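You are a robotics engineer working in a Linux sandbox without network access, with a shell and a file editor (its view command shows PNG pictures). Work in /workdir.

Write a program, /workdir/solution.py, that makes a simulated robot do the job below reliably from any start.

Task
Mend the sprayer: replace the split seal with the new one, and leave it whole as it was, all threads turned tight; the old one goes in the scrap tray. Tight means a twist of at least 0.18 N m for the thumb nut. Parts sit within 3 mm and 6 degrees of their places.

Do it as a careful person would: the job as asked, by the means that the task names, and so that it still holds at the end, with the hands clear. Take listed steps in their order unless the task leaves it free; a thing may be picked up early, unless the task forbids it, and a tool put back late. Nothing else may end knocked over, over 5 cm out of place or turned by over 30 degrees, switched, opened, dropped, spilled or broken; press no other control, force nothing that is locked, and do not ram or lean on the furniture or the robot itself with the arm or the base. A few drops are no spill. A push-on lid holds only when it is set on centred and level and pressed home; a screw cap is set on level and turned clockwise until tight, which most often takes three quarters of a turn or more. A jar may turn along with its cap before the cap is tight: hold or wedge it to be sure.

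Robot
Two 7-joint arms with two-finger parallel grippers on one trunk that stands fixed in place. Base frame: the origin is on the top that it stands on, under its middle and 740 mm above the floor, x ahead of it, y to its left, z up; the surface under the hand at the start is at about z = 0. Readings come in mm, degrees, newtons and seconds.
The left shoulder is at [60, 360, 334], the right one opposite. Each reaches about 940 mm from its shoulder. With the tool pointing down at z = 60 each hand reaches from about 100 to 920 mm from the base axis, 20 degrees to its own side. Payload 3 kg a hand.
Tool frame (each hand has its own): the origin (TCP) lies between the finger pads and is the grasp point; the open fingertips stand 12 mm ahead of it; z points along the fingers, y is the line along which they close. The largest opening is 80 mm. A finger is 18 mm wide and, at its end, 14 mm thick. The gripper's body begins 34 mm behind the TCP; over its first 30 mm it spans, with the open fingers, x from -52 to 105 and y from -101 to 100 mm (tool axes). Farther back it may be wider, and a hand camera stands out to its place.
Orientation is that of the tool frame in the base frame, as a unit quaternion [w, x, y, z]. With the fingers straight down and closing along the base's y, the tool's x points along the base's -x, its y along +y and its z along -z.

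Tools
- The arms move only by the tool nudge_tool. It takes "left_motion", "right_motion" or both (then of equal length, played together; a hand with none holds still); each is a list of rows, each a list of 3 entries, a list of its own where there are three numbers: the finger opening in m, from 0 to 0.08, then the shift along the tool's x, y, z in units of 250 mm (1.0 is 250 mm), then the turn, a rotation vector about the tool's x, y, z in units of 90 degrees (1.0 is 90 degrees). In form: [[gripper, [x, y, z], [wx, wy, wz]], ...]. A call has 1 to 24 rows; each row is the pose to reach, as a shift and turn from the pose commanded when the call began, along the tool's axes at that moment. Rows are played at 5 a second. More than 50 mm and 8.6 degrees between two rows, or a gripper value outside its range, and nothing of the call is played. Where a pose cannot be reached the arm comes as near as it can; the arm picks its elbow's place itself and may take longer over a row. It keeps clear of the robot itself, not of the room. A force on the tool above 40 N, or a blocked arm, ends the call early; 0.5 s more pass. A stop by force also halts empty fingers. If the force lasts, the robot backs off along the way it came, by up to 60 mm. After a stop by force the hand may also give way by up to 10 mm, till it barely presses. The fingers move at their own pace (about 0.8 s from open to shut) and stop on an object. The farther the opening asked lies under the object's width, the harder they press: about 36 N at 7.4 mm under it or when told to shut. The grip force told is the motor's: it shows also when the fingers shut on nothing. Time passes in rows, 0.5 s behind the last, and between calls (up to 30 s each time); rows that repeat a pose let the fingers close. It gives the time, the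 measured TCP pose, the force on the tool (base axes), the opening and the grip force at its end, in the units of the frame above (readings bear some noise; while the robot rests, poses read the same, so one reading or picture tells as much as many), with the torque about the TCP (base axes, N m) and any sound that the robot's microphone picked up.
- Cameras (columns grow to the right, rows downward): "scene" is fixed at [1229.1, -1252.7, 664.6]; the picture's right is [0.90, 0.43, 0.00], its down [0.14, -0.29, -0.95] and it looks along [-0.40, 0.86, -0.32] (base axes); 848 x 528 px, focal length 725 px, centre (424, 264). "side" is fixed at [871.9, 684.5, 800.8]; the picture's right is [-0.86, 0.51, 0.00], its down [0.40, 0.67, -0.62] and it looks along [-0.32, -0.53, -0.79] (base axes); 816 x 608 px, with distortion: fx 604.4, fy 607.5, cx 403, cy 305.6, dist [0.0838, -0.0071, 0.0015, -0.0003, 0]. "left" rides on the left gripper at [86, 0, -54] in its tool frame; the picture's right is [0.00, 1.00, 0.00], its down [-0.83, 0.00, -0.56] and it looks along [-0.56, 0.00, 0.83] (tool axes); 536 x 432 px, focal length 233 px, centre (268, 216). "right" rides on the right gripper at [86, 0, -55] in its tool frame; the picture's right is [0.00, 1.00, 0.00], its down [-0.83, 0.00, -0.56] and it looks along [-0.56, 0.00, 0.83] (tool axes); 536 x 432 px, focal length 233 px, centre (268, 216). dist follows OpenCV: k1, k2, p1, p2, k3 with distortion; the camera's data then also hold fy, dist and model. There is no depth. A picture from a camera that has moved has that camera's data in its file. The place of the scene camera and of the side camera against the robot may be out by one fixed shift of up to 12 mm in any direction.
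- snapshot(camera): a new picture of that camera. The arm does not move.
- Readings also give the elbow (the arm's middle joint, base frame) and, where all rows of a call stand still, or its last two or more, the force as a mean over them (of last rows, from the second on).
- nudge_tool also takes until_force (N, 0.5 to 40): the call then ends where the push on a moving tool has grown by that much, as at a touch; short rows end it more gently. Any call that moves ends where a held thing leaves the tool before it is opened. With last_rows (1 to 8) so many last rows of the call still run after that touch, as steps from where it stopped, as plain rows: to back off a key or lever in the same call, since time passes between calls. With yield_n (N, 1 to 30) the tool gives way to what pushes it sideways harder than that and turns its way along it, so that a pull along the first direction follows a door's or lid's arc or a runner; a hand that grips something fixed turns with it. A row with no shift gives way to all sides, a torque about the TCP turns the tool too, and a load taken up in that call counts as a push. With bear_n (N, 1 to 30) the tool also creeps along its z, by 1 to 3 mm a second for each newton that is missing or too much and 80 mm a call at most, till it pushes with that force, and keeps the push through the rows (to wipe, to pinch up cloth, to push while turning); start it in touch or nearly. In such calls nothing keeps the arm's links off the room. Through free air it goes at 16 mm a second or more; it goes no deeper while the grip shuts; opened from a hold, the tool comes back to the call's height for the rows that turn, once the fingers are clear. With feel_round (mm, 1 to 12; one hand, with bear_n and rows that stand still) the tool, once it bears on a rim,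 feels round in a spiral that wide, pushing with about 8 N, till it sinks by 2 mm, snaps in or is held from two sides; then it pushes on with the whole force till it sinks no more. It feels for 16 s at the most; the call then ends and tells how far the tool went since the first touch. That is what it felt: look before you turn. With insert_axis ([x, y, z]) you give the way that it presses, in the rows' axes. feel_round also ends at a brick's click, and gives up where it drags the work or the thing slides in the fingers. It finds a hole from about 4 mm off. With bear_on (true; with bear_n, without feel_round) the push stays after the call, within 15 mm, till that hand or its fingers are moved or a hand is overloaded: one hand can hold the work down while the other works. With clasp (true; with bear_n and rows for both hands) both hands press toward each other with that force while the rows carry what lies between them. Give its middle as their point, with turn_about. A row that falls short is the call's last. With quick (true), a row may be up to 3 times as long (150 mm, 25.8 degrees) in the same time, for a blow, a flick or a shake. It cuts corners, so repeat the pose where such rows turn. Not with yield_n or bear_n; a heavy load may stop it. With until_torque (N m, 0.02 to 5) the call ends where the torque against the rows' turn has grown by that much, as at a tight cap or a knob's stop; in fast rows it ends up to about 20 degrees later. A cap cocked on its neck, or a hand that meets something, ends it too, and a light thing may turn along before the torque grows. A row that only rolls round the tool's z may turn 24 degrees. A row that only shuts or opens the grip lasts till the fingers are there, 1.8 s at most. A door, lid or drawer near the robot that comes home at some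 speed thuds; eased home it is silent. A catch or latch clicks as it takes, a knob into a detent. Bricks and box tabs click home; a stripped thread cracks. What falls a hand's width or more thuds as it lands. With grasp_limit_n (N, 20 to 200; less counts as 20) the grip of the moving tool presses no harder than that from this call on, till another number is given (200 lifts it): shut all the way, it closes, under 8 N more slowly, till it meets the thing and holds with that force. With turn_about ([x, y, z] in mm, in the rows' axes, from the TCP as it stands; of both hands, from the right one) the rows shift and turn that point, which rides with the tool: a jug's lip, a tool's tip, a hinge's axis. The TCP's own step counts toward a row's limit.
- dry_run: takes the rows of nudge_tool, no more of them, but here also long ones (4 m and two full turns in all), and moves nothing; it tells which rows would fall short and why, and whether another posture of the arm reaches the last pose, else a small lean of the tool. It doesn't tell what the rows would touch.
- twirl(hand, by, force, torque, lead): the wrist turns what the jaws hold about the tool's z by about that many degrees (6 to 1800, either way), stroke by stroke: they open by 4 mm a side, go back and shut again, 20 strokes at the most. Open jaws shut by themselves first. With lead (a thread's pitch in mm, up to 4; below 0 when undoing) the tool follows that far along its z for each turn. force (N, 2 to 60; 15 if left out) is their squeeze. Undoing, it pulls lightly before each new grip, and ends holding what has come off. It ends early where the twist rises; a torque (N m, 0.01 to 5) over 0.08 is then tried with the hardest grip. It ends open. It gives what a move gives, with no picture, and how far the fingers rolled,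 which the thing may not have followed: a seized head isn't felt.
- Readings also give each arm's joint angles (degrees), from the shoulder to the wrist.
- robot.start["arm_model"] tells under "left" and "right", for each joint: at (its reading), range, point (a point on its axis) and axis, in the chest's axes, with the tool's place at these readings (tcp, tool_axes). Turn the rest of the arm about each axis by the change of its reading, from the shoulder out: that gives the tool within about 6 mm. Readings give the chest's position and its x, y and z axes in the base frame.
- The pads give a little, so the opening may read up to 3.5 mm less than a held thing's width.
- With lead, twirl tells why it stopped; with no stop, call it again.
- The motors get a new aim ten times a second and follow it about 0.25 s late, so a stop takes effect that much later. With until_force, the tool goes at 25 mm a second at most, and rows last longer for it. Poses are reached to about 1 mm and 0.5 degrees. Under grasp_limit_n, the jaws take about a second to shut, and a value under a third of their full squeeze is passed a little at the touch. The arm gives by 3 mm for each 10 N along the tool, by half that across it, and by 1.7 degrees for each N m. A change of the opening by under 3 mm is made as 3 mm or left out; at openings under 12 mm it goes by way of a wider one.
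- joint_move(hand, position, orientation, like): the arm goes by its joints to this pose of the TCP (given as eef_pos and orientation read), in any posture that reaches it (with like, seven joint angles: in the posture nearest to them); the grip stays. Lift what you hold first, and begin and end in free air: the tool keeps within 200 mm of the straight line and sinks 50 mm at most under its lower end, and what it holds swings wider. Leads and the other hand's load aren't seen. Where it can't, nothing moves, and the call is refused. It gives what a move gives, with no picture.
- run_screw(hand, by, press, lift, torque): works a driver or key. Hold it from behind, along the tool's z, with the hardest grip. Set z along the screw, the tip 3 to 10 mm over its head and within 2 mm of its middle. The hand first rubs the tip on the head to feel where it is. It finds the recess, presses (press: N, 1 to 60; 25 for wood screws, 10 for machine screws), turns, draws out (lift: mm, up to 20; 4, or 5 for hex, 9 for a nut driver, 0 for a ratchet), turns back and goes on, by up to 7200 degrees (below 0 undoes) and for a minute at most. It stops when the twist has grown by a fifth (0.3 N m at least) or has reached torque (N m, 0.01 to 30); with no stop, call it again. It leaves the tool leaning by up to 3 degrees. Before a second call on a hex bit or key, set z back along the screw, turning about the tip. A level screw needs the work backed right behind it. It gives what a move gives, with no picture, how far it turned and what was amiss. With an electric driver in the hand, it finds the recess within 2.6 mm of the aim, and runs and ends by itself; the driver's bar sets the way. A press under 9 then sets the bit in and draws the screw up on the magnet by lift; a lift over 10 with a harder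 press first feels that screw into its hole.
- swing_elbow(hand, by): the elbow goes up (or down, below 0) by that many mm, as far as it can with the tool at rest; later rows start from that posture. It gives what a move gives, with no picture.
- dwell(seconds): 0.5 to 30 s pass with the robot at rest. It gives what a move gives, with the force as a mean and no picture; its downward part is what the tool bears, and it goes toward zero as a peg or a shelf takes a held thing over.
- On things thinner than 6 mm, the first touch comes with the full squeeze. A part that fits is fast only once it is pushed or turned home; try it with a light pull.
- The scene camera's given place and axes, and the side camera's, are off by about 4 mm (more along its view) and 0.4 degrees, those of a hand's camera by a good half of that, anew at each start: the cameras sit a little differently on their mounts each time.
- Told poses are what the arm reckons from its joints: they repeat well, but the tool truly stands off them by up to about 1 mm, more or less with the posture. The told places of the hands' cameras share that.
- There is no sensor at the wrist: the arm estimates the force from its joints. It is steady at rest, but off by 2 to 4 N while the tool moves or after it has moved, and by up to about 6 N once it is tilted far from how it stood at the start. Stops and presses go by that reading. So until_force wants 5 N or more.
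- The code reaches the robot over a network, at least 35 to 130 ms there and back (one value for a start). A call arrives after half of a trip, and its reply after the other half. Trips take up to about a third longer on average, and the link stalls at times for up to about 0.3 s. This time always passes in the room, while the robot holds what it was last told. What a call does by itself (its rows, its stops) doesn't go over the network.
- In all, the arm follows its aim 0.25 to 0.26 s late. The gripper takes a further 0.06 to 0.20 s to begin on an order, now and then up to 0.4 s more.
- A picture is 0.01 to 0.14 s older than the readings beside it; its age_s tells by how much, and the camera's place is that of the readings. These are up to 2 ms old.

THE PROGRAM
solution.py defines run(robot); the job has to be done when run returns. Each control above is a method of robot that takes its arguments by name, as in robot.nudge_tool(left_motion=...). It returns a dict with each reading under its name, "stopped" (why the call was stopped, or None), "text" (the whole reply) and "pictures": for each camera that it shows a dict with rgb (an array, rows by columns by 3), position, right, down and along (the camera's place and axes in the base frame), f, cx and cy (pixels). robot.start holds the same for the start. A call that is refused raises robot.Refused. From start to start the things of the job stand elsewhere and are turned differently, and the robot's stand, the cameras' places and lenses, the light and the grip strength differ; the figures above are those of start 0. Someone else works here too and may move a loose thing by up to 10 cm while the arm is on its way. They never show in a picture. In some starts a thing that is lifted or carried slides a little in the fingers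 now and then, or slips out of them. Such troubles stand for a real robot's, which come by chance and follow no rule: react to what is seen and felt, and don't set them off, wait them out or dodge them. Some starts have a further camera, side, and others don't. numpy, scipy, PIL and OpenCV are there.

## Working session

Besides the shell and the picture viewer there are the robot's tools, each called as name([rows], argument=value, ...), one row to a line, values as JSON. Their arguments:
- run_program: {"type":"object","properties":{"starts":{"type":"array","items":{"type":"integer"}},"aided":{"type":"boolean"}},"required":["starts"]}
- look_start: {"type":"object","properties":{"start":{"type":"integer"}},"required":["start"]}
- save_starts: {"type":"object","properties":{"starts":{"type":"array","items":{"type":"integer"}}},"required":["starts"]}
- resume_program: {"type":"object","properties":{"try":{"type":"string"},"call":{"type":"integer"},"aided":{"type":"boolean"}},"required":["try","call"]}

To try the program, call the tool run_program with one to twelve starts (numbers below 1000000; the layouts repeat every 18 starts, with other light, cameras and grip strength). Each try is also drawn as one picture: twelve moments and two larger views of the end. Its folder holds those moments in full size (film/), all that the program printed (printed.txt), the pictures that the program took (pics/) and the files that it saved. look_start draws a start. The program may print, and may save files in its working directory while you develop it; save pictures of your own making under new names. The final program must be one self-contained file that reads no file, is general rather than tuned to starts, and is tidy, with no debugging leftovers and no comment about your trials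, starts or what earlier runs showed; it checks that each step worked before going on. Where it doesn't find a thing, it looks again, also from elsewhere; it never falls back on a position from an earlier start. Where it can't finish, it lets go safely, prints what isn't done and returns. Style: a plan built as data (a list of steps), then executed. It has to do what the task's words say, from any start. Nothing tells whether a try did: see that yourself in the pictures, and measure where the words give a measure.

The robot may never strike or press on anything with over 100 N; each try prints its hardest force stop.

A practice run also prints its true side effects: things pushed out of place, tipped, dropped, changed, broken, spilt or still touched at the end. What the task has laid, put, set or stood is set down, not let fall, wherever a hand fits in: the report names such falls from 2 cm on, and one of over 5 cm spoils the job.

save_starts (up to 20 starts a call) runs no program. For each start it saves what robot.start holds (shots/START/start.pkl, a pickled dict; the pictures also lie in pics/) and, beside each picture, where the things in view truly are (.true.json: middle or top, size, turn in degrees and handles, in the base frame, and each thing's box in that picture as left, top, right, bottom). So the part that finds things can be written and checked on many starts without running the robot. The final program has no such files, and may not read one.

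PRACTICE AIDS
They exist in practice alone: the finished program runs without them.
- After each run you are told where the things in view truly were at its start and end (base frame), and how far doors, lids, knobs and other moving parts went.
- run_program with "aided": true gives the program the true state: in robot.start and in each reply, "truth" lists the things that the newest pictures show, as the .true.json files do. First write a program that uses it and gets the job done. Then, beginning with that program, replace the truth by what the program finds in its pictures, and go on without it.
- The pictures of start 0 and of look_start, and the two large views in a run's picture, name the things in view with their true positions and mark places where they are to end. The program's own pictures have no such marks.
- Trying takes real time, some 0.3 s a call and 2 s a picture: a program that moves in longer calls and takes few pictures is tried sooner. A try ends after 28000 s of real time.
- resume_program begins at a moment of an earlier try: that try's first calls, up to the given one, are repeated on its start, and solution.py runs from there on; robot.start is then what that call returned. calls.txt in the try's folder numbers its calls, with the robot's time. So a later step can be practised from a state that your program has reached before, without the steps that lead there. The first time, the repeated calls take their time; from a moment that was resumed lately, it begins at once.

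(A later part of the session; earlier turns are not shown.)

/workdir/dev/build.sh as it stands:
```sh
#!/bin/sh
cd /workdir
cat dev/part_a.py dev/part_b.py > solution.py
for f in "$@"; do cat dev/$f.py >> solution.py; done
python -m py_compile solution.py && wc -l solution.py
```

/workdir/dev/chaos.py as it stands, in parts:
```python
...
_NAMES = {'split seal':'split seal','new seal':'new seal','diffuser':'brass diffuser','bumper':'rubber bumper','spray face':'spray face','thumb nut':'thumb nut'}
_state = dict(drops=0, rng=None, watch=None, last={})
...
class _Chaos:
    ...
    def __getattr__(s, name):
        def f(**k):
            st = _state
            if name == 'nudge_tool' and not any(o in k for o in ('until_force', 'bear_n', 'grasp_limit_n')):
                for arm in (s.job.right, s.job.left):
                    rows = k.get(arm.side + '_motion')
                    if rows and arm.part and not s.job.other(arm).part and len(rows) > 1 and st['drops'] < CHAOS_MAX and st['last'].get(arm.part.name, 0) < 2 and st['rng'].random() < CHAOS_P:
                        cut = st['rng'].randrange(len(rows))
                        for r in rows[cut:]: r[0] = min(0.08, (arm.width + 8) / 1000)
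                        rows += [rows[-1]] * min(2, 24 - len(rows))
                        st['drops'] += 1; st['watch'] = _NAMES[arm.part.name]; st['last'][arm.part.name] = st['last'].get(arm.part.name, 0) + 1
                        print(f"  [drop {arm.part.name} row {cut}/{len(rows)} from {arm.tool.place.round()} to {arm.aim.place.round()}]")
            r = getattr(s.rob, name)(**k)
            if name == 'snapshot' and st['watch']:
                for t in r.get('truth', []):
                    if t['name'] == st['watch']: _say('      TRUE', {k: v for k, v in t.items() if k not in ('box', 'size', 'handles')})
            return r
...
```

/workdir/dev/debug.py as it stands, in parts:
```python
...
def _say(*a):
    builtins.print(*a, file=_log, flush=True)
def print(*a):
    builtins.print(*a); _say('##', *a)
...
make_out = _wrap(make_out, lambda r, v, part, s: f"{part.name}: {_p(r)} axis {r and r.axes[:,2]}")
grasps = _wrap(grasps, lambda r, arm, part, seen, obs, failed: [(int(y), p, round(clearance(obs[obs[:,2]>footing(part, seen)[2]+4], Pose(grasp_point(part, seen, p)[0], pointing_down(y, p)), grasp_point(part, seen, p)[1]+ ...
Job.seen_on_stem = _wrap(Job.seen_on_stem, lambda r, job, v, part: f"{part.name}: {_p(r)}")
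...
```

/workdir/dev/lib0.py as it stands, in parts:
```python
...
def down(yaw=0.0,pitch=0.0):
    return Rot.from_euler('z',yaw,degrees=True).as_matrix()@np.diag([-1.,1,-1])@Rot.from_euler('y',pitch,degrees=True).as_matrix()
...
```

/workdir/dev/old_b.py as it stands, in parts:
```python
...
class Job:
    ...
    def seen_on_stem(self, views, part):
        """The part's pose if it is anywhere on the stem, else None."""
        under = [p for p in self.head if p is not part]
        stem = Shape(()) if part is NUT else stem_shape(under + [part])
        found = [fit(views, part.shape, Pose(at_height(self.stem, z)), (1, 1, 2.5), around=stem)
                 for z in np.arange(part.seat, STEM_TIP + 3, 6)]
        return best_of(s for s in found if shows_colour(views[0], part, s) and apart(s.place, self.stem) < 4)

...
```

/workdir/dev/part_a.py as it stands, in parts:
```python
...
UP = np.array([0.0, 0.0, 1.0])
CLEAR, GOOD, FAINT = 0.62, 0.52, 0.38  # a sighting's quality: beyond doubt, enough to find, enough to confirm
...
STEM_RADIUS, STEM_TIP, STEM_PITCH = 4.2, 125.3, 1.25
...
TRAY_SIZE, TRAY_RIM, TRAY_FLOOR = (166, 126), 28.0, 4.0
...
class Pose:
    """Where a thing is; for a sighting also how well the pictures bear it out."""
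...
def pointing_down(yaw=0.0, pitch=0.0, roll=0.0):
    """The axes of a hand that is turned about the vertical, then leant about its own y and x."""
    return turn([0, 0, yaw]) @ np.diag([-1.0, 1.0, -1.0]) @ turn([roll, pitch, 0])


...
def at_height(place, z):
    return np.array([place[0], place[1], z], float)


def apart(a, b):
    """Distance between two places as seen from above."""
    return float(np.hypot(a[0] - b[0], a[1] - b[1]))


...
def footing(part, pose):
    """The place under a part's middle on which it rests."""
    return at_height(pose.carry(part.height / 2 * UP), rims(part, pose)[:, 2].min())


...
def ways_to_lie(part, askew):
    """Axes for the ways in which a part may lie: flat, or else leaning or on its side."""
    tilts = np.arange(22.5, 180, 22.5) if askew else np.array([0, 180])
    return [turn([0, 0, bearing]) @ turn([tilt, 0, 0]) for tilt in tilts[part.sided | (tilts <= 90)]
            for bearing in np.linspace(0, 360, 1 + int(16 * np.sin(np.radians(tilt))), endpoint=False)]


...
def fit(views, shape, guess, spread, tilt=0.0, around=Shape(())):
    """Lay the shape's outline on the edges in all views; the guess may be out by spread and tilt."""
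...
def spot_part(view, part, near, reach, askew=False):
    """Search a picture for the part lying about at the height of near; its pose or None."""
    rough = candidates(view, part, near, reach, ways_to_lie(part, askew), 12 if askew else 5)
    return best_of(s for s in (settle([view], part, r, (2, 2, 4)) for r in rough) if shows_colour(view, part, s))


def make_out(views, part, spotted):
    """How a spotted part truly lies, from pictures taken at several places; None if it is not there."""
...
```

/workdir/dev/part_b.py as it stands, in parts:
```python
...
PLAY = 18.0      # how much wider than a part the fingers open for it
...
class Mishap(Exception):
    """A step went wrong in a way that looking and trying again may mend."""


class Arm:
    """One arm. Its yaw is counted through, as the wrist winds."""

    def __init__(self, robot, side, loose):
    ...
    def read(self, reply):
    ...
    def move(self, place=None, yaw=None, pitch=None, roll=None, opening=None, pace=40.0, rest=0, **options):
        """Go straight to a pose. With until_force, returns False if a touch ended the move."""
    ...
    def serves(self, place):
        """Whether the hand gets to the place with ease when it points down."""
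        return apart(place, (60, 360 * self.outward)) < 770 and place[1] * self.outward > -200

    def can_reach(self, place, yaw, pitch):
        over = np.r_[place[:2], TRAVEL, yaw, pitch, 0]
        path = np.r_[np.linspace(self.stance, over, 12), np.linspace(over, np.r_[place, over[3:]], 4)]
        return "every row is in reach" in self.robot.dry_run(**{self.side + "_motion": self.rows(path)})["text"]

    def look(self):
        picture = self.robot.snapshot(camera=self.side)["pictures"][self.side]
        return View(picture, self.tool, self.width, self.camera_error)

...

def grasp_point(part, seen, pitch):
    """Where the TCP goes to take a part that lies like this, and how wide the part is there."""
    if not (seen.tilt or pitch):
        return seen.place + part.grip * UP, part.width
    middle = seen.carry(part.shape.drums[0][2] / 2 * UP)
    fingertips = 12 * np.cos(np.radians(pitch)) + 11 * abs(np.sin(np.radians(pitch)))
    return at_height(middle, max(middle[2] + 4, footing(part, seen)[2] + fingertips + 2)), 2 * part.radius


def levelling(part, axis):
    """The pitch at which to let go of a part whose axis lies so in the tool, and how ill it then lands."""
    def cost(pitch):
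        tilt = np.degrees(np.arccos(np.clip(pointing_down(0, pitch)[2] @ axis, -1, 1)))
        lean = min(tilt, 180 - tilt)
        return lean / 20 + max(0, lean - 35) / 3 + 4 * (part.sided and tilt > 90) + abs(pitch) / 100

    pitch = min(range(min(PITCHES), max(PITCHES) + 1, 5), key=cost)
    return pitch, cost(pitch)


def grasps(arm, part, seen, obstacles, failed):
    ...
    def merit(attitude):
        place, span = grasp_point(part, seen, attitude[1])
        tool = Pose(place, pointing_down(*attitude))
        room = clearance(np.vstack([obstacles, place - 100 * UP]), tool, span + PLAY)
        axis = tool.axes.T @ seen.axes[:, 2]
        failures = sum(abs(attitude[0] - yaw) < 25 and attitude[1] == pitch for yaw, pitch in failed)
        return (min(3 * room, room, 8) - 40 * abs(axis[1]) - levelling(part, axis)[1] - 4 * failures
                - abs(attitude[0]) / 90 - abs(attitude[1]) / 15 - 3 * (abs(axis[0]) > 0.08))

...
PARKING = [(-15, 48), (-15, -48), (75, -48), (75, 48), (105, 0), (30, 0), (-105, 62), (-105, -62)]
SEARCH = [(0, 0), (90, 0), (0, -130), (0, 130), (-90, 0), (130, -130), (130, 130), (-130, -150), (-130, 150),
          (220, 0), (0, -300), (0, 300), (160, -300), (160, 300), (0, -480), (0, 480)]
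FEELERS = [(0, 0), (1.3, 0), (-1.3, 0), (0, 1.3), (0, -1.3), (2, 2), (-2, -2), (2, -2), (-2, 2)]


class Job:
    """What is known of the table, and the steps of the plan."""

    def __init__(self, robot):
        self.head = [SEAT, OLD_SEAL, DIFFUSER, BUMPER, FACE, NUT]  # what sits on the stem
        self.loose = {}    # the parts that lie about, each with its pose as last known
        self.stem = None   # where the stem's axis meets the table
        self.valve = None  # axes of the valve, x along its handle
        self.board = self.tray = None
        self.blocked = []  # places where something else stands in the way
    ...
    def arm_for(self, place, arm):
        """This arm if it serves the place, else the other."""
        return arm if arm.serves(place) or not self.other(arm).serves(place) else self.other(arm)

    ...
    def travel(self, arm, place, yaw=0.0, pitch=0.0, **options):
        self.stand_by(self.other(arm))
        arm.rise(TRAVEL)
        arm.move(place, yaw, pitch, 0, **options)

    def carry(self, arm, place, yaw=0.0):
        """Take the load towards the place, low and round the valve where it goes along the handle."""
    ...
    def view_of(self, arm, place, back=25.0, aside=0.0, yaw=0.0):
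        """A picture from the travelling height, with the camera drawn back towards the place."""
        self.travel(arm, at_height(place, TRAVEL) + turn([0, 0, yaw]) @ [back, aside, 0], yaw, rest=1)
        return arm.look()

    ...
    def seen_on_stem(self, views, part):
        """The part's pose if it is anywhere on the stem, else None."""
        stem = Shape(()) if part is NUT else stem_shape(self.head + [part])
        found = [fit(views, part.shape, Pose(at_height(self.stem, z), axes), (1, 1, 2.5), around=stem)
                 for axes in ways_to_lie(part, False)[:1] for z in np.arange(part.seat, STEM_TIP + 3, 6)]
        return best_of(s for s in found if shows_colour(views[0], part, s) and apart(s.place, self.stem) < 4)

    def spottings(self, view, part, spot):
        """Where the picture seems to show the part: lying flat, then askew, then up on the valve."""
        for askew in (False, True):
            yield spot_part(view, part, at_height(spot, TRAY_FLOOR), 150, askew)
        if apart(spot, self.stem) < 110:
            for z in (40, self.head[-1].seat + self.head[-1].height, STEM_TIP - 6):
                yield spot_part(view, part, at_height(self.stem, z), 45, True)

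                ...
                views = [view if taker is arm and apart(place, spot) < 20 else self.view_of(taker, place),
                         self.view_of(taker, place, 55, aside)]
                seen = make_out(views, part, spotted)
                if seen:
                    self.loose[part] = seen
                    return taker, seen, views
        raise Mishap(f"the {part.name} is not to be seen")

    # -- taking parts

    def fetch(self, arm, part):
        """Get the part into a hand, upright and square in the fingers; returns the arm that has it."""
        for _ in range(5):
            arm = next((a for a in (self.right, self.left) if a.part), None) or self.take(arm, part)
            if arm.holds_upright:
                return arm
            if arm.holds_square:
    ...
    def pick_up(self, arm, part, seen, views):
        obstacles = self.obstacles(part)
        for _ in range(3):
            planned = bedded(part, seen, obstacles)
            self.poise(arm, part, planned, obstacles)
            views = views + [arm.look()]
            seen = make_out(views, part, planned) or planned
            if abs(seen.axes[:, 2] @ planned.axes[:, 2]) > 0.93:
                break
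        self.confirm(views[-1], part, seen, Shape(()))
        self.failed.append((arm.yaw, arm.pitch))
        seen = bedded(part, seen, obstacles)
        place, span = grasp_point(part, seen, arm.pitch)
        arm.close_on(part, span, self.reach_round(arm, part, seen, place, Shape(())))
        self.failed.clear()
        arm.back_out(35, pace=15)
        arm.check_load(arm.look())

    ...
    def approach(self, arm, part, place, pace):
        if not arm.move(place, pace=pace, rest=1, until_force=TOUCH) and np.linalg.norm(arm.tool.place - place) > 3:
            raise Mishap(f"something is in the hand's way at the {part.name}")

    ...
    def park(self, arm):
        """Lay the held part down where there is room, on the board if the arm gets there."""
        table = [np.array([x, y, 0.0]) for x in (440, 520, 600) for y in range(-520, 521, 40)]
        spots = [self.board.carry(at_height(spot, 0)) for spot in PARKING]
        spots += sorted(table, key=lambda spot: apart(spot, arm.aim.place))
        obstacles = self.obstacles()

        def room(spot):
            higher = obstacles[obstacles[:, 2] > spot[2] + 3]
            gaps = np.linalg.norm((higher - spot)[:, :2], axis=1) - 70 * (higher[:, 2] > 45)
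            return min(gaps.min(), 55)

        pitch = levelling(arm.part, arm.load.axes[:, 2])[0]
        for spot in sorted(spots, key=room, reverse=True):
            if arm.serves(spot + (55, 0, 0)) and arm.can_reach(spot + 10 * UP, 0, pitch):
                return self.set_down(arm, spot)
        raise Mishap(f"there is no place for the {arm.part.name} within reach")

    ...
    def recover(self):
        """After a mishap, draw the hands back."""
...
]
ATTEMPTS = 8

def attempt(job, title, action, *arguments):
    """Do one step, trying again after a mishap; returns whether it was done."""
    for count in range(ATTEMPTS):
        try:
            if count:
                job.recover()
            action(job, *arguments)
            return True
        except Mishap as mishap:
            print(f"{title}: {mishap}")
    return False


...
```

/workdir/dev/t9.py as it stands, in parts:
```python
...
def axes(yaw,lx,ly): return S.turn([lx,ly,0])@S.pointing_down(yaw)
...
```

```bash
cd /workdir/runs && grep -c 'hand_over' 024*/log.txt; f(){ grep -B$3 "$2" $1/log.txt | grep -v 'look \|fit \|can_reach\|spot_part' | cut -c1-165; echo; }; f 024_start0 "in the hand's way" 17;  f 024_start1 "in the hand's way" 17; f 024_start4 'no longer' 8
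```

```text
024_start0/log.txt:0
024_start1/log.txt:1
024_start3/log.txt:0
024_start4/log.txt:0
 286.0 r nudge aim [559.2 177.9 165. ] [0 0 0] err [-0.1  0.4  0.2] w 37.2/0.0 F [ 0.  -1.3 -0.5] q [36 15 53]  
      TRUE {'name': 'spray face', 'centre': [501.0, 128.0, 16.0], 'yaw': 88.0, 'tilt': 24, 'foot_top_z': [0.0, 32.0]}
      make_out spray face: [504.9 127.8   9.2] tilt 25 q 0.69 e 101 axis [-0.4  0.   0.9] (5.1s)
      grasps [(0, -25, 1), (-5, -25, 0), (5, -25, -1)] (0.7s)
 293.8 r nudge aim [490.1 127.8 165. ] [  0 -25   0] err [ 0.3 -0.1  0.2] w 60.3/0.1 F [-1.  -1.3 -1.7] q [49  0 83]  
 294.9 r nudge aim [490.1 127.8  77.1] [  0 -25   0] err [-0.4  0.5  0.2] w 60.3/0.0 F [-1.6 -0.4  0.1] q [51 -2 92]  
 296.9 r nudge aim [490.1 127.8  47.1] [  0 -25   0] err [-0.5 -0.2  0.2] w 60.3/0.0 F [-1.3 -0.8 -1.5] q [52 -3 95]  
      TRUE {'name': 'spray face', 'centre': [501.0, 128.0, 16.0], 'yaw': 88.0, 'tilt': 24, 'foot_top_z': [0.0, 32.0]}
      make_out spray face: [505.  127.6   8.5] tilt 25 q 0.73 e 171 axis [-0.4 -0.   0.9] (7.4s)
 305.6 r nudge aim [494.4 127.6  37.5] [  0 -25   0] err [ 0.5 -0.3 -0.2] w 60.3/0.0 F [-2.7 -1.3 -1. ] q [52 -4 95]  
 308.0 r nudge aim [503.7 127.6  17.5] [  0 -25   0] err [-1.   0.6  3.6] w 60.3/0.0 F [-0.9  0.2 -1.2] q [52 -4 95]  row 9: the force on the tool changed by as much
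## take off the spray face: something is in the hand's way at the spray face
--
 324.0 r nudge aim [559.3 177.5 165. ] [0 0 0] err [ 0.2  0.1 -0.1] w 60.3/0.0 F [-0.7 -0.9 -1.4] q [36 14 53]  
      TRUE {'name': 'spray face', 'centre': [501.0, 128.0, 16.0], 'yaw': 88.0, 'tilt': 24, 'foot_top_z': [0.0, 32.0]}
      make_out spray face: [505.  127.6   8.8] tilt 23 q 0.72 e 108 axis [-0.4  0.   0.9] (4.4s)
      grasps [(-5, -25, 0), (0, -25, 1), (175, 45, 1)] (0.9s)
 331.0 r nudge aim [490.3 128.9 165. ] [ -5 -25   0] err [-0.  -0.7  0.4] w 60.3/0.1 F [-1.9 -1.2 -1.4] q [51 -1 88]  
 332.1 r nudge aim [490.3 128.9  77.1] [ -5 -25   0] err [-0.   0.2  0.2] w 60.3/0.0 F [-0.7 -1.4  0.4] q [54 -4 95]  
 334.1 r nudge aim [490.3 128.9  47.1] [ -5 -25   0] err [-0.2 -0.  -0.2] w 60.3/0.0 F [ 0.5 -1.4 -1.7] q [54 -5 97]  
      TRUE {'name': 'spray face', 'centre': [501.0, 128.0, 16.0], 'yaw': 88.0, 'tilt': 24, 'foot_top_z': [0.0, 32.0]}
      make_out spray face: [505.  127.6   8.7] tilt 25 q 0.74 e 177 axis [-0.4  0.   0.9] (6.7s)
 341.8 r nudge aim [494.5 128.4  37.5] [ -5 -25   0] err [ 0.2  0.1 -0.1] w 60.3/0.0 F [-0.8  0.2 -0.8] q [54 -6 97]  
 344.0 r nudge aim [503.7 127.6  17.6] [ -5 -25   0] err [-1.2  0.2  4. ] w 60.3/0.1 F [-1.5  0.1  0.3] q [54 -6 97]  row 8: the force on the tool changed by as much
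## take off the spray face: something is in the hand's way at the spray face

      TRUE {'name': 'rubber bumper', 'centre': [342.0, 100.0, 28.0], 'yaw': 150.0, 'tilt': 90, 'foot_top_z': [-13.0, 69.0]}
 647.3 r nudge aim [425.  145.1 165. ] [0 0 0] err [ 0.5  0.1 -0.3] w 76.5/0.0 F [-0.1  1.2 -2.1] q [33 21 62]  
      TRUE {'name': 'rubber bumper', 'centre': [342.0, 100.0, 28.0], 'yaw': 150.0, 'tilt': 90, 'foot_top_z': [-13.0, 69.0]}
      make_out bumper: [339.5  94.2  27.8] tilt 91 q 0.71 e 131 axis [ 0.5  0.9 -0. ] (3.5s)
      grasps [(35, 45, -5), (35, 30, -6), (215, -25, -7)] (0.5s)
 653.7 r nudge aim [361.2 112.9 165. ] [35 45  0] err [-0.1  0.2  0.7] w 76.5/0.0 F [ 0.8  1.8 -2.1] q [29 31 26]  
 654.7 r nudge aim [361.2 112.9  87. ] [35 45  0] err [-0.   0.4  1. ] w 76.5/0.0 F [ 0.5  1.1 -0.7] q [30 30 26]  
 656.7 r nudge aim [361.2 112.9  57. ] [35 45  0] err [-0.3 -0.1 -0.5] w 76.5/0.0 F [ 0.3  2.4 -0.3] q [30 29 25]  
      TRUE {'name': 'rubber bumper', 'centre': [342.0, 100.0, 28.0], 'yaw': 150.0, 'tilt': 90, 'foot_top_z': [-13.0, 69.0]}
      make_out bumper: [339.5  94.3  28.2] tilt 91 q 0.73 e 168 axis [ 0.5  0.9 -0. ] (4.2s)
 661.8 r nudge aim [355.5 108.9  50. ] [35 45  0] err [-0.3 -0.6 -0.4] w 76.5/0.1 F [ 0.2  0.4 -0.9] q [30 29 25]  
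 664.3 r nudge aim [342.8 100.   34.4] [35 45  0] err [1.7 0.6 3. ] w 76.5/0.0 F [-0.3  0.4 -0.4] q [30 29 25]  row 9: the force on the tool changed by as much as wa
## take off the bumper: something is in the hand's way at the bumper
--
 986.0 r nudge aim [425.  148.5 165. ] [0 0 0] err [ 0.9  0.5 -0.8] w 54.3/0.0 F [ 0.   0.4 -1.3] q [32 23 63]  
      TRUE {'name': 'new seal', 'centre': [528.0, -12.0, 80.0], 'yaw': 84.0, 'tilt': 0, 'foot_top_z': [75.0, 84.0]}
      make_out bumper: [339.2  94.3  28.2] tilt 91 q 0.75 e 122 axis [ 0.5  0.9 -0. ] (4.0s)
      grasps [(35, 45, -5), (35, 30, -6), (215, -25, -7)] (0.6s)
 993.3 r nudge aim [360.9 112.9 165. ] [35 45  0] err [0.3 0.  0.7] w 76.2/0.1 F [ 0.   1.7 -0.2] q [27 34 27]  
 994.3 r nudge aim [360.9 112.9  87.1] [35 45  0] err [-0.1  0.4  0.2] w 76.2/0.1 F [ 0.5  1.9 -1. ] q [29 31 27]  
 996.3 r nudge aim [360.9 112.9  57.1] [35 45  0] err [ 0.1  0.  -0.3] w 76.2/0.0 F [-0.1  1.6 -0.6] q [29 30 26]  
      TRUE {'name': 'new seal', 'centre': [528.0, -12.0, 80.0], 'yaw': 84.0, 'tilt': 0, 'foot_top_z': [75.0, 84.0]}
      make_out bumper: [339.2  94.4  28.4] tilt 91 q 0.76 e 160 axis [ 0.5  0.9 -0. ] (5.0s)
1002.2 r nudge aim [355.2 108.9  50. ] [35 45  0] err [-0.4  0.4 -0.1] w 76.2/0.1 F [-0.2  1.4 -1.1] q [29 30 26]  
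1004.7 r nudge aim [342.4 100.   34.4] [35 45  0] err [1.6 1.  2.5] w 76.2/0.1 F [-0.7  2.2 -0.8] q [29 30 26]  row 9: the force on the tool changed by as much as wa
## put on the bumper: something is in the hand's way at the bumper

 619.1 r nudge aim [ 485.  -215.6  165. ] [25  0  0] err [-0.9  0.2  0.1] w 36.8/0.1 F [-1.9 -0.9  0.8] q [14  4 -6]  
 620.2 r nudge aim [ 485.  -215.6   90. ] [25  0  0] err [0.1 0.1 0.8] w 36.8/0.0 F [-1.2 -0.1  1.6] q [14  3 -4]  
 622.2 r nudge aim [ 485.  -215.6   60. ] [25  0  0] err [-0.2  0.2  0.2] w 36.8/0.0 F [-1.5  0.2 -0.5] q [14  3 -4]  
      TRUE {'name': 'rubber bumper', 'centre': [542.0, 87.0, 102.0], 'yaw': 83.0, 'tilt': 0, 'foot_top_z': [95.0, 108.0]}
      make_out spray face: [ 484.4 -215.9   13.1] tilt 180 q 0.54 e 56 axis [ 0. -0. -1.] (4.1s)
## put on the spray face: the spray face is no longer where it was
```

```bash
cd /workdir/runs && awk '/drop split seal row 2\/5 from \[586/{f=1} /===== put on the new/{f=0} f' 024_start1/log.txt | grep -v 'look \|fit \|can_reach\|find_rect' | cut -c1-165 | tail -32
```

```text
 820.1 l nudge aim [642.  319.4 165. ] [0 0 0] err [ 0.4  0.3 -0.1] w 62.7/0.1 F [-0.8  0.4  0.4] q [-39  44  21]  
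      TRUE {'name': 'split seal', 'centre': [587.0, 270.0, 9.0], 'yaw': 90.0, 'tilt': 0, 'foot_top_z': [4.0, 13.0]}
      make_out split seal: [586.6 269.3   3.3] tilt 0 q 0.85 e 116 axis [0. 0. 1.] (2.8s)
      grasps [(-55, 0, 13), (-65, 0, 21), (-45, 0, 8)] (0.3s)
 825.7 l nudge aim [586.6 269.3 165. ] [-55   0   0] err [0.2 0.4 0.3] w 62.7/0.0 F [-0.3  0.4  0.7] q [-49  59 -23]  
 826.9 l nudge aim [586.6 269.3  79.3] [-55   0   0] err [-0.1 -0.3 -0.2] w 62.7/0.1 F [0.4 0.2 0.1] q [-39  46 -15]  
 828.9 l nudge aim [586.6 269.3  49.3] [-55   0   0] err [ 0.2 -0.3 -0.7] w 62.7/0.0 F [ 0.1 -0.1 -0.3] q [-35  42 -12]  
      TRUE {'name': 'split seal', 'centre': [587.0, 270.0, 9.0], 'yaw': 90.0, 'tilt': 0, 'foot_top_z': [4.0, 13.0]}
      make_out split seal: [586.3 269.4   4.6] tilt 0 q 0.81 e 160 axis [0. 0. 1.] (4.2s)
 834.2 l nudge aim [586.3 269.4  40.6] [-55   0   0] err [-0.6  0.2  0.2] w 62.7/0.3 F [0.5 0.3 0.4] q [-35  40 -12]  
 836.6 l nudge aim [586.3 269.4  18.6] [-55   0   0] err [0.3 0.3 0.8] w 62.7/0.0 F [ 0.1  1.2 -0.8] q [-32  38 -10]  
      TRUE {'name': 'split seal', 'centre': [587.0, 270.0, 9.0], 'yaw': 90.0, 'tilt': 0, 'foot_top_z': [4.0, 13.0]}
 839.0 l nudge aim [586.4 269.5  18.8] [-55   0   0] err [0.1 0.1 0.7] w 41.1/16.2 F [-0.5  0.7  1.3] q [-32  37 -10]  
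 840.2 l nudge aim [586.4 269.5  54.1] [-55   0   0] err [-0.1 -0.3 -0.7] w 41.1/16.1 F [-0.4 -0.4 -0.9] q [-36  42 -12]  
      TRUE {'name': 'split seal', 'centre': [586.0, 270.0, 43.0], 'yaw': 89.0, 'tilt': 0, 'foot_top_z': [38.0, 47.0]}
      check_load [-0.4 -0.7 14.9] tilt 180 q 0.70 e 0 square True (0.1s)
 841.7 l nudge aim [586.4 269.4 165. ] [-55   0   0] err [-0.6  0.5 -0.5] w 41.1/15.9 F [-0.4 -0.4 -0.3] q [-50  60 -23]  
 844.1 l nudge aim [598.2 261.2 165. ] [0 0 0] err [0.3 0.7 0. ] w 41.1/16.4 F [-0.1  1.6 -1.1] q [-38  49  27]  
      TRUE {'name': 'split seal', 'centre': [599.0, 262.0, 154.0], 'yaw': 144.0, 'tilt': 0, 'foot_top_z': [150.0, 159.0]}
 847.1 l nudge aim [587.2 260.2 165. ] [0 0 0] err [-0.3  0.  -0.1] w 41.1/15.9 F [ 0.2  0.3 -1.3] q [-39  50  26]  
 848.0 l nudge aim [587.1 260.2 165. ] [0 0 0] err [ 0.   0.  -0.1] w 41.1/16.2 F [ 0.2  0.3 -1.4] q [-39  50  26]  
 849.3 l nudge aim [586.8 260.9  54. ] [0 0 0] err [ 0.3 -0.5  0.2] w 41.1/15.8 F [-0.6  1.4 -0.1] q [-28  35  37]  
      TRUE {'name': 'split seal', 'centre': [587.0, 260.0, 43.0], 'yaw': 144.0, 'tilt': 0, 'foot_top_z': [39.0, 48.0]}
      check_load [-0.2 -0.6 14.9] tilt 180 q 0.63 e 0 square True (0.1s)
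 851.3 l nudge aim [587.1 260.8  26. ] [0 0 0] err [ 0.7 -0.4  0.1] w 41.1/15.7 F [-0.5  0.8 -0.6] q [-25  32  39]  
 853.0 l nudge aim [587.1 260.8   8. ] [0 0 0] err [ 0.5 -0.3 11.2] w 41.1/16.4 F [-1.6  1.4  1. ] q [-24  31  40]  row 6: the force on the tool changed by as much a
 854.4 l nudge aim [587.6 260.5  19.2] [0 0 0] err [ 0.   0.  -0.1] w 63.0/0.0 F [-1.6  1.4  0.6] q [-24  31  40]  
 855.2 l nudge aim [587.6 260.5  54.2] [0 0 0] err [-0.2  0.1 -0.2] w 63.0/0.0 F [ 0.3 -0.7 -0.6] q [-27  35  37]  
 856.6 l nudge aim [587.5 260.5 165. ] [0 0 0] err [-0.4 -0.1 -0.1] w 63.0/0.1 F [ 0.5  0.7 -0.4] q [-39  49  26]  
 857.6 l nudge aim [597.2 260.2 165. ] [0 0 0] err [-0.3  0.7  0. ] w 63.0/0.0 F [-1.2  0.  -0.3] q [-38  48  26]  
      TRUE {'name': 'split seal', 'centre': [587.0, 261.0, 9.0], 'yaw': 144.0, 'tilt': 0, 'foot_top_z': [4.0, 13.0]}
      spot_part split seal near [586.2 259.2   4. ] askew False: [588.3 260.4   2.5] tilt 12 q 0.88 e 52 (0.3s)
```

```bash
cd /workdir/dev && python - <<'E'
def rep(s,a,b,n=1):
    assert s.count(a)==n,(s.count(a),a)
    return s.replace(a,b)
s=open('part_b.py').read()
a=s.index('def grasp_point('); b=s.index('def levelling(')
s=s[:a]+'''def grasp_point(part, seen, yaw, pitch):
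    """Where the TCP goes to take a part that lies like this, and how wide the part is there."""
    if pointing_down(yaw, pitch)[:, 2] @ seen.axes[:, 2] < -0.99:
        place, span = seen.carry(part.grip * UP), part.width
    else:
        place, span = seen.carry(part.shape.drums[0][2] / 2 * UP) + 4 * UP, 2 * part.radius
    fingertips = 12 * np.cos(np.radians(pitch)) + 11 * abs(np.sin(np.radians(pitch)))
    return at_height(place, max(place[2], footing(part, seen)[2] + fingertips + 2)), span


'''+s[b:]
s=rep(s,'grasp_point(part, seen, attitude[1])','grasp_point(part, seen, *attitude)')
s=rep(s,'grasp_point(part, seen, arm.pitch)','grasp_point(part, seen, arm.yaw, arm.pitch)')
s=rep(s,'grasp_point(part, seen, pitch)','grasp_point(part, seen, yaw, pitch)')
s=rep(s,'np.linalg.norm(arm.tool.place - place) > 3:','np.linalg.norm(arm.tool.place - place) > 5:')
open('part_b.py','w').write(s)
s=open('debug.py').read()
s=s.replace("grasp_point(part, seen, p)","grasp_point(part, seen, y, p)")
open('debug.py','w').write(s)
s=open('chaos.py').read()
s=rep(s,"_say('      TRUE', {k: v for k, v in t.items() if k not in ('box', 'size', 'handles')})","_say('      TRUE', t['name'], t['centre'], 'tilt', t['tilt'])")
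open('chaos.py','w').write(s)
E
cat > toss.py <<'E'

# ---- toss: each part is once let fall from a leaning hand somewhere on the table
CHAOS_P = 0
_park = Job.park; _tossed = set()
def _park2(self, arm):
    part = arm.part
    if part in _tossed: return _park(self, arm)
    _tossed.add(part); rng = _state['rng']
    for _ in range(40):
        place = np.array([rng.uniform(420, 600), self.stem[1] + rng.uniform(-380, 200), 150])
        yaw, roll = rng.uniform(0, 90), 0
        pitch = rng.choice([-85, -80, 80, 85, 90, 95, 100, 105, -95])
        if apart(place, self.stem) > 130 and arm.can_reach(place + 60 * UP, yaw + 90 * (pitch > 0), pitch): break
    else: return _park(self, arm)
    self.travel(arm, at_height(place, 270)); arm.move(yaw=yaw + 90 * (pitch > 0), pitch=pitch); arm.move(at_height(place, 200))
    print(f'  [toss {part.name} at {place.round()} pitch {pitch}]'); _state['watch'] = _NAMES[part.name]
    arm.move(opening=arm.span + PLAY, rest=2)
Job.park = _park2
_fetch = Job.fetch
def _fetch2(self, arm, part):
    _state['watch'] = _NAMES[part.name]; return _fetch(self, arm, part)
Job.fetch = _fetch2
E
./build.sh debug chaos toss
```

```text
1369 solution.py
```

run_program(starts=[5,6,7], aided=true)

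```text
start 5: the program ran to its end; ended at 819 s after 371 calls; force stops 0; side effects: none; picture: runs/025_start5/film.png
truly, at the start (base frame, mm): spray valve middle [556.0, 111.0, 63.0], turned 89.0 degrees; new seal middle [455.0, -177.0, 21.0], turned 89.0 degrees; brass diffuser middle [557.0, 145.0, 89.0], turned 89.0 degrees; rubber bumper middle [557.0, 145.0, 101.0], turned 89.0 degrees; spray face middle [557.0, 145.0, 110.0], turned 89.0 degrees; thumb nut middle [557.0, 145.0, 126.0], turned 89.0 degrees; split seal middle [557.0, 145.0, 80.0], turned 89.0 degrees; spray scrap top [566.0, 372.0, 4.0], turned 89.0 degrees; white parts board middle [555.0, -179.0, 8.0], turned 89.0 degrees; scrap tray middle [566.0, 372.0, 14.0], turned 89.0 degrees; sprayer leaflet middle [202.0, 48.0, 133.0], turned 83.0 degrees
truly, at the end (base frame, mm): spray valve middle [556.0, 112.0, 63.0], turned 89.0 degrees; new seal middle [557.0, 145.0, 79.0], turned 88.0 degrees; brass diffuser middle [556.0, 145.0, 89.0], turned 169.0 degrees; rubber bumper middle [556.0, 145.0, 101.0], turned -130.0 degrees; spray face middle [557.0, 145.0, 110.0], turned 87.0 degrees; thumb nut middle [557.0, 145.0, 126.0], turned -24.0 degrees; split seal middle [563.0, 373.0, 9.0], turned 89.0 degrees; spray scrap top [566.0, 372.0, 4.0], turned 89.0 degrees; scrap tray middle [566.0, 372.0, 14.0], turned 89.0 degrees
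  [toss thumb nut at [ 569. -143.  150.] pitch 90]
unscrew the thumb nut: the thumb nut slipped out of the fingers
take off the spray face: the right hand did not get where it was sent
  [toss bumper at [513. -30. 150.] pitch 90]
take off the bumper: the bumper slipped out of the fingers
  [toss diffuser at [499. -70. 150.] pitch 85]
take off the diffuser: the diffuser slipped out of the fingers
Done: the sprayer has its new seal, the thumb nut is tight, the old seal is in the tray.

start 6: the program ran to its end; ended at 1208 s after 511 calls; force stops 0; side effects: spray nut on the floor; picture: runs/025_start6/film.png
truly, at the start (base frame, mm): spray valve middle [524.0, 46.0, 63.0], turned 86.0 degrees; new seal middle [408.0, -237.0, 21.0], turned 86.0 degrees; brass diffuser middle [527.0, 79.0, 89.0], turned 86.0 degrees; rubber bumper middle [527.0, 79.0, 101.0], turned 86.0 degrees; spray face middle [527.0, 79.0, 110.0], turned 86.0 degrees; thumb nut middle [527.0, 79.0, 126.0], turned 86.0 degrees; split seal middle [527.0, 79.0, 80.0], turned 86.0 degrees; spray scrap top [473.0, 258.0, 4.0], turned 78.0 degrees; scrap tray middle [473.0, 258.0, 14.0], turned 78.0 degrees; white parts board middle [508.0, -244.0, 8.0], turned 86.0 degrees
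truly, at the end (base frame, mm): spray valve middle [524.0, 46.0, 63.0], turned 86.0 degrees; new seal middle [408.0, -237.0, 21.0], turned 86.0 degrees; brass diffuser middle [527.0, 79.0, 90.0], turned 86.0 degrees; rubber bumper middle [527.0, 79.0, 102.0], turned 86.0 degrees; spray face middle [527.0, 79.0, 111.0], turned 86.0 degrees; thumb nut middle [873.0, -299.0, -732.0], turned 7.0 degrees; split seal middle [527.0, 79.0, 80.0], turned 86.0 degrees; spray scrap top [473.0, 258.0, 4.0], turned 78.0 degrees; scrap tray middle [473.0, 258.0, 14.0], turned 78.0 degrees; white parts board middle [508.0, -244.0, 8.0], turned 86.0 degrees
  [toss thumb nut at [ 469. -245.  150.] pitch 100]
unscrew the thumb nut: the thumb nut slipped out of the fingers
unscrew the thumb nut: the thumb nut is no longer where it was
unscrew the thumb nut: the thumb nut is no longer where it was
unscrew the thumb nut: the right hand did not get where it was sent
unscrew the thumb nut: the thumb nut is no longer where it was
unscrew the thumb nut: the thumb nut is no longer where it was
unscrew the thumb nut: the thumb nut is no longer where it was
unscrew the thumb nut: the thumb nut is no longer where it was
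Not done: unscrew the thumb nut; take off the spray face; take off the bumper; take off the diffuser; put the split seal in the scrap tray; put on the new seal; put on the diffuser; put on the bumper; put on the spray face; screw the thumb nut tight.

start 7: the program ran to its end; ended at 1038 s after 432 calls; force stops 0; side effects: none; picture: runs/025_start7/film.png
truly, at the start (base frame, mm): spray valve middle [540.0, 9.0, 63.0], turned 86.0 degrees; new seal middle [424.0, -274.0, 21.0], turned 86.0 degrees; brass diffuser middle [542.0, 42.0, 89.0], turned 86.0 degrees; rubber bumper middle [542.0, 42.0, 101.0], turned 86.0 degrees; spray face middle [542.0, 42.0, 110.0], turned 86.0 degrees; thumb nut middle [542.0, 42.0, 126.0], turned 86.0 degrees; split seal middle [542.0, 42.0, 80.0], turned 86.0 degrees; spray scrap top [499.0, 252.0, 4.0], turned 71.0 degrees; white parts board middle [524.0, -281.0, 8.0], turned 86.0 degrees; scrap tray middle [499.0, 252.0, 14.0], turned 71.0 degrees; sprayer leaflet middle [228.0, 31.0, 133.0], turned 92.0 degrees
truly, at the end (base frame, mm): spray valve middle [540.0, 9.0, 63.0], turned 86.0 degrees; new seal middle [425.0, -274.0, 21.0], turned 87.0 degrees; brass diffuser middle [542.0, 43.0, 90.0], turned 86.0 degrees; rubber bumper middle [542.0, 43.0, 102.0], turned 86.0 degrees; spray face middle [542.0, 43.0, 111.0], turned 86.0 degrees; thumb nut middle [333.0, 249.0, 8.0], turned -123.0 degrees; split seal middle [542.0, 43.0, 80.0], turned 86.0 degrees; spray scrap top [499.0, 252.0, 4.0], turned 71.0 degrees; white parts board middle [524.0, -281.0, 8.0], turned 86.0 degrees; scrap tray middle [499.0, 252.0, 14.0], turned 71.0 degrees
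  [toss thumb nut at [ 428. -240.  150.] pitch 95]
unscrew the thumb nut: the thumb nut slipped out of the fingers
unscrew the thumb nut: the thumb nut is no longer where it was
unscrew the thumb nut: the thumb nut is no longer where it was
unscrew the thumb nut: the thumb nut is no longer where it was
unscrew the thumb nut: the right hand did not get where it was sent
unscrew the thumb nut: the right hand did not get where it was sent
unscrew the thumb nut: the thumb nut is no longer where it was
unscrew the thumb nut: the thumb nut is no longer where it was
Not done: unscrew the thumb nut; take off the spray face; take off the bumper; take off the diffuser; put the split seal in the scrap tray; put on the new seal; put on the diffuser; put on the bumper; put on the spray face; screw the thumb nut tight.
```

```bash
cd /workdir/runs && g(){ awk '/toss thumb/{f=1} f' $1/log.txt | grep 'make_out\|##\|TRUE\|confirm' | uniq | cut -c1-135 | head -$2; echo; }; g 025_start6 22; g 025_start7 34; grep -B3 'did not get' 025_start[567]/log.txt | grep -v 'look\|can_r' | cut -c1-200
```

```text
##   [toss thumb nut at [ 469. -245.  150.] pitch 100]
## unscrew the thumb nut: the thumb nut slipped out of the fingers
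      TRUE thumb nut [873.0, -299.0, -732.0] tilt 180
      make_out thumb nut: None axis None (1.6s)
      TRUE thumb nut [873.0, -299.0, -732.0] tilt 180
      make_out thumb nut: None axis None (2.3s)
      TRUE thumb nut [873.0, -299.0, -732.0] tilt 180
      make_out thumb nut: None axis None (2.0s)
      TRUE thumb nut [873.0, -299.0, -732.0] tilt 180
      make_out thumb nut: None axis None (2.3s)
      TRUE thumb nut [873.0, -299.0, -732.0] tilt 180
      make_out thumb nut: None axis None (1.3s)
      TRUE thumb nut [873.0, -299.0, -732.0] tilt 180
      make_out thumb nut: None axis None (2.0s)
      TRUE thumb nut [873.0, -299.0, -732.0] tilt 180
      make_out thumb nut: None axis None (2.7s)
      TRUE thumb nut [873.0, -299.0, -732.0] tilt 180
      make_out thumb nut: None axis None (1.3s)
      TRUE thumb nut [873.0, -299.0, -732.0] tilt 180
      make_out thumb nut: None axis None (2.0s)
      TRUE thumb nut [873.0, -299.0, -732.0] tilt 180
      make_out thumb nut: None axis None (2.2s)

##   [toss thumb nut at [ 428. -240.  150.] pitch 95]
## unscrew the thumb nut: the thumb nut slipped out of the fingers
      TRUE thumb nut [333.0, 249.0, 8.0] tilt 0
      make_out thumb nut: None axis None (1.9s)
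      TRUE thumb nut [333.0, 249.0, 8.0] tilt 0
      make_out thumb nut: None axis None (1.7s)
      TRUE thumb nut [333.0, 249.0, 8.0] tilt 0
      make_out thumb nut: None axis None (2.5s)
      TRUE thumb nut [333.0, 249.0, 8.0] tilt 0
      make_out thumb nut: None axis None (2.1s)
      TRUE thumb nut [333.0, 249.0, 8.0] tilt 0
      make_out thumb nut: None axis None (1.8s)
      TRUE thumb nut [333.0, 249.0, 8.0] tilt 0
      make_out thumb nut: None axis None (1.6s)
      TRUE thumb nut [333.0, 249.0, 8.0] tilt 0
      make_out thumb nut: None axis None (1.4s)
      TRUE thumb nut [333.0, 249.0, 8.0] tilt 0
      make_out thumb nut: None axis None (2.9s)
      TRUE thumb nut [333.0, 249.0, 8.0] tilt 0
      make_out thumb nut: None axis None (3.2s)
      TRUE thumb nut [333.0, 249.0, 8.0] tilt 0
      make_out thumb nut: None axis None (1.9s)
      TRUE thumb nut [333.0, 249.0, 8.0] tilt 0
      make_out thumb nut: None axis None (1.9s)
      TRUE thumb nut [333.0, 249.0, 8.0] tilt 0
      make_out thumb nut: None axis None (1.9s)
      TRUE thumb nut [333.0, 249.0, 8.0] tilt 0
      make_out thumb nut: None axis None (2.0s)
      TRUE thumb nut [333.0, 249.0, 8.0] tilt 0
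      make_out thumb nut: [529.8  46.6 124.3] tilt 37 q 0.53 e 23 axis [0.1 0.6 0.8] (2.0s)
      TRUE thumb nut [333.0, 249.0, 8.0] tilt 0
      make_out thumb nut: None axis None (2.1s)
      TRUE thumb nut [333.0, 249.0, 8.0] tilt 0
      make_out thumb nut: None axis None (1.7s)

025_start5/log.txt- 228.9 r nudge aim [ 469.4 -174.1  270. ] [139  85   0] err [ 0.8 -0.3  0.3] w 18.1/33.9 F [ 4.2  2.5 -0.5] q [ 25  25 -31]  
025_start5/log.txt- 230.5 r nudge aim [ 469.4 -174.1  270. ] [-195  100    0] err [ 0.4 -0.6 -0.1] w 18.1/34.3 F [3.9 2.6 0.6] q [ 24  24 -18]  
025_start5/log.txt- 231.7 r nudge aim [ 469.  -174.1  200. ] [-195  100    0] err [0.7 0.4 3.1] w 18.1/33.9 F [3.5 2.6 0.4] q [ 22  25 -11]  row 2: the arm was blocked; the commanded pose is now the m
025_start5/log.txt:## take off the spray face: the right hand did not get where it was sent
--
025_start6/log.txt-      spot_part thumb nut near [606.6  74.5   4. ] askew False: None (0.4s)
025_start6/log.txt-      spot_part thumb nut near [606.6  74.5   4. ] askew True: [728.9  86.9  23.6] tilt 133 q 0.61 e 22 (10.3s)
025_start6/log.txt- 662.4 r nudge aim [753.9  86.9 165. ] [0 0 0] err [-23.2  -2.6  -0.6] w 44.6/0.1 F [-0.5  0.   0. ] q [-134  127   25]  
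025_start6/log.txt:## unscrew the thumb nut: the right hand did not get where it was sent
--
025_start7/log.txt-      TRUE thumb nut [333.0, 249.0, 8.0] tilt 0
025_start7/log.txt- 779.2 r nudge aim [803.9 -30.2 165. ] [0 0 0] err [-31.4  48.4   0.9] w 44.5/0.0 F [ 0.3 -1.   1.5] q [-141  135   21]  
025_start7/log.txt:## unscrew the thumb nut: the right hand did not get where it was sent
--
025_start7/log.txt-      TRUE thumb nut [333.0, 249.0, 8.0] tilt 0
025_start7/log.txt- 840.9 r nudge aim [805.2 -30.8 165. ] [0 0 0] err [-21.1  24.9   0.2] w 44.5/0.1 F [0.2 0.2 0.2] q [-142  129   18]  
025_start7/log.txt:## unscrew the thumb nut: the right hand did not get where it was sent
```

```bash
cd /workdir/dev && python - <<'E'
def rep(s,a,b,n=1):
    assert s.count(a)==n,(s.count(a),a)
    return s.replace(a,b)
s=open('part_b.py').read()
a=s.index('    def spottings('); b=s.index('    # -- taking parts')
s=s[:a]+'''    def spottings(self, arm, part):
        """Where pictures seem to show the part, round its last place first and then all over the table."""
        def askew(arm, view, spot):
            yield arm, view, spot_part(view, part, spot, 150, True)
            if apart(spot, self.stem) < 110:
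                for z in (40, self.head[-1].seat + self.head[-1].height, STEM_TIP - 6):
                    yield arm, view, spot_part(view, part, at_height(self.stem, z), 45, True)

        last, taken = self.loose[part].place, []
        for spot in [last] + sorted(SEARCH, key=lambda spot: apart(spot, last)):
            spot = at_height(within_reach(spot), TRAY_FLOOR)
            arm = self.arm_for(spot, arm)
            taken.append((arm, self.view_of(arm, spot), spot))
            yield arm, taken[-1][1], spot_part(taken[-1][1], part, spot, 150)
            if len(taken) == 1:
                yield from askew(*taken[0])
        for picture in taken[1:]:
            yield from askew(*picture)

    def locate(self, arm, part):
        """Search for a loose part; returns an arm that serves it, its pose and pictures of it."""
        if apart(self.loose[part].place, self.stem) < 180:
            views = [self.view_of(arm, self.stem, back) for back in (60, 10)]
            seen = self.seen_on_stem(views, part)
            if seen:
                return arm, seen, views
        found = []
        for arm, view, spotted in (s for s in self.spottings(arm, part) if s[2]):
            place = within_reach(spotted.place)
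            taker = self.arm_for(place, arm)
            views = [view if taker is arm and apart(place, view.tool.place) < 45 else self.view_of(taker, place),
                     self.view_of(taker, place, 55, np.copysign(50, place[1] - self.stem[1]))]
            seen = make_out(views, part, spotted)
            if seen:
                found.append((taker, seen, views))
                if seen.quality > CLEAR or (seen.tilt in (0, 180) and footing(part, seen)[2] < 12):
                    del found[:-1]
                    break
        if not found:
            raise Mishap(f"the {part.name} is not to be seen", 4)
        arm, self.loose[part], views = max(found, key=lambda finding: finding[1].quality)
        return arm, self.loose[part], views

'''+s[b:]
a=s.index('SEARCH = '); b=s.index('FEELERS =')
s=s[:a]+'SEARCH = [(x, y) for x in (370, 510, 650) for y in range(-540, 541, 135)]\n'+s[b:]
s=rep(s,'''class Job:
''','''def within_reach(place):
    """The nearest place from which a hand can look without nearing the leaflet or stretching."""
    return np.clip(place[:2], (370, -560), (660, 560))


class Job:
''')
s=rep(s,'''        return apart(place, (60, 360 * self.outward)) < 770 and place[1] * self.outward > -200''','''        return apart(place, (5, 360 * self.outward)) < 770 and place[1] * self.outward > -200''')
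s=rep(s,'''        """Whether the hand gets to the place with ease when it points down."""''','''        """Whether the hand gets to the place with ease, and a little beyond it to look."""''')
s=rep(s,'arm.serves(spot + (55, 0, 0))','arm.serves(spot)')
s=rep(s,'''    """A step went wrong in a way that looking and trying again may mend."""
''','''    """A step went wrong in a way that looking and trying again may mend."""

    def __init__(self, message, cost=1):
        super().__init__(message)
        self.cost = cost  # how many of a step's attempts it uses up
''')
s=rep(s,'ATTEMPTS = 8','ATTEMPTS = 10')
s=rep(s,'''    for count in range(ATTEMPTS):
        try:
            if count:
                job.recover()
            action(job, *arguments)
            return True
        except Mishap as mishap:
            print(f"{title}: {mishap}")
''','''    used = 0
    while used < ATTEMPTS:
        try:
            if used:
                job.recover()
            action(job, *arguments)
            return True
        except Mishap as mishap:
            print(f"{title}: {mishap}")
            used += mishap.cost
''')
s=rep(s,'''        found = [fit(views, part.shape, Pose(at_height(self.stem, z), axes), (1, 1, 2.5), around=stem)
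                 for axes in ways_to_lie(part, False)[:1] for z in np.arange(part.seat, STEM_TIP + 3, 6)]
''','''        found = [fit(views, part.shape, Pose(at_height(self.stem, z)), (1, 1, 2.5), around=stem)
                 for z in np.arange(part.seat, STEM_TIP + 3, 6)]
''')
open('part_b.py','w').write(s)
s=open('toss.py').read()
s=rep(s,"pitch = rng.choice([-85, -80, 80, 85, 90, 95, 100, 105, -95])","pitch = rng.choice([55, 65, 75, 85])")
s=rep(s,"arm.move(at_height(place, 200))","arm.move(at_height(place, 135))")
s=rep(s,"place + 60 * UP","place - 20 * UP")
s=rep(s,"rng.uniform(420, 600)","rng.uniform(470, 580)")
open('toss.py','w').write(s)
E
./build.sh debug chaos toss
```

```text
1390 solution.py
```

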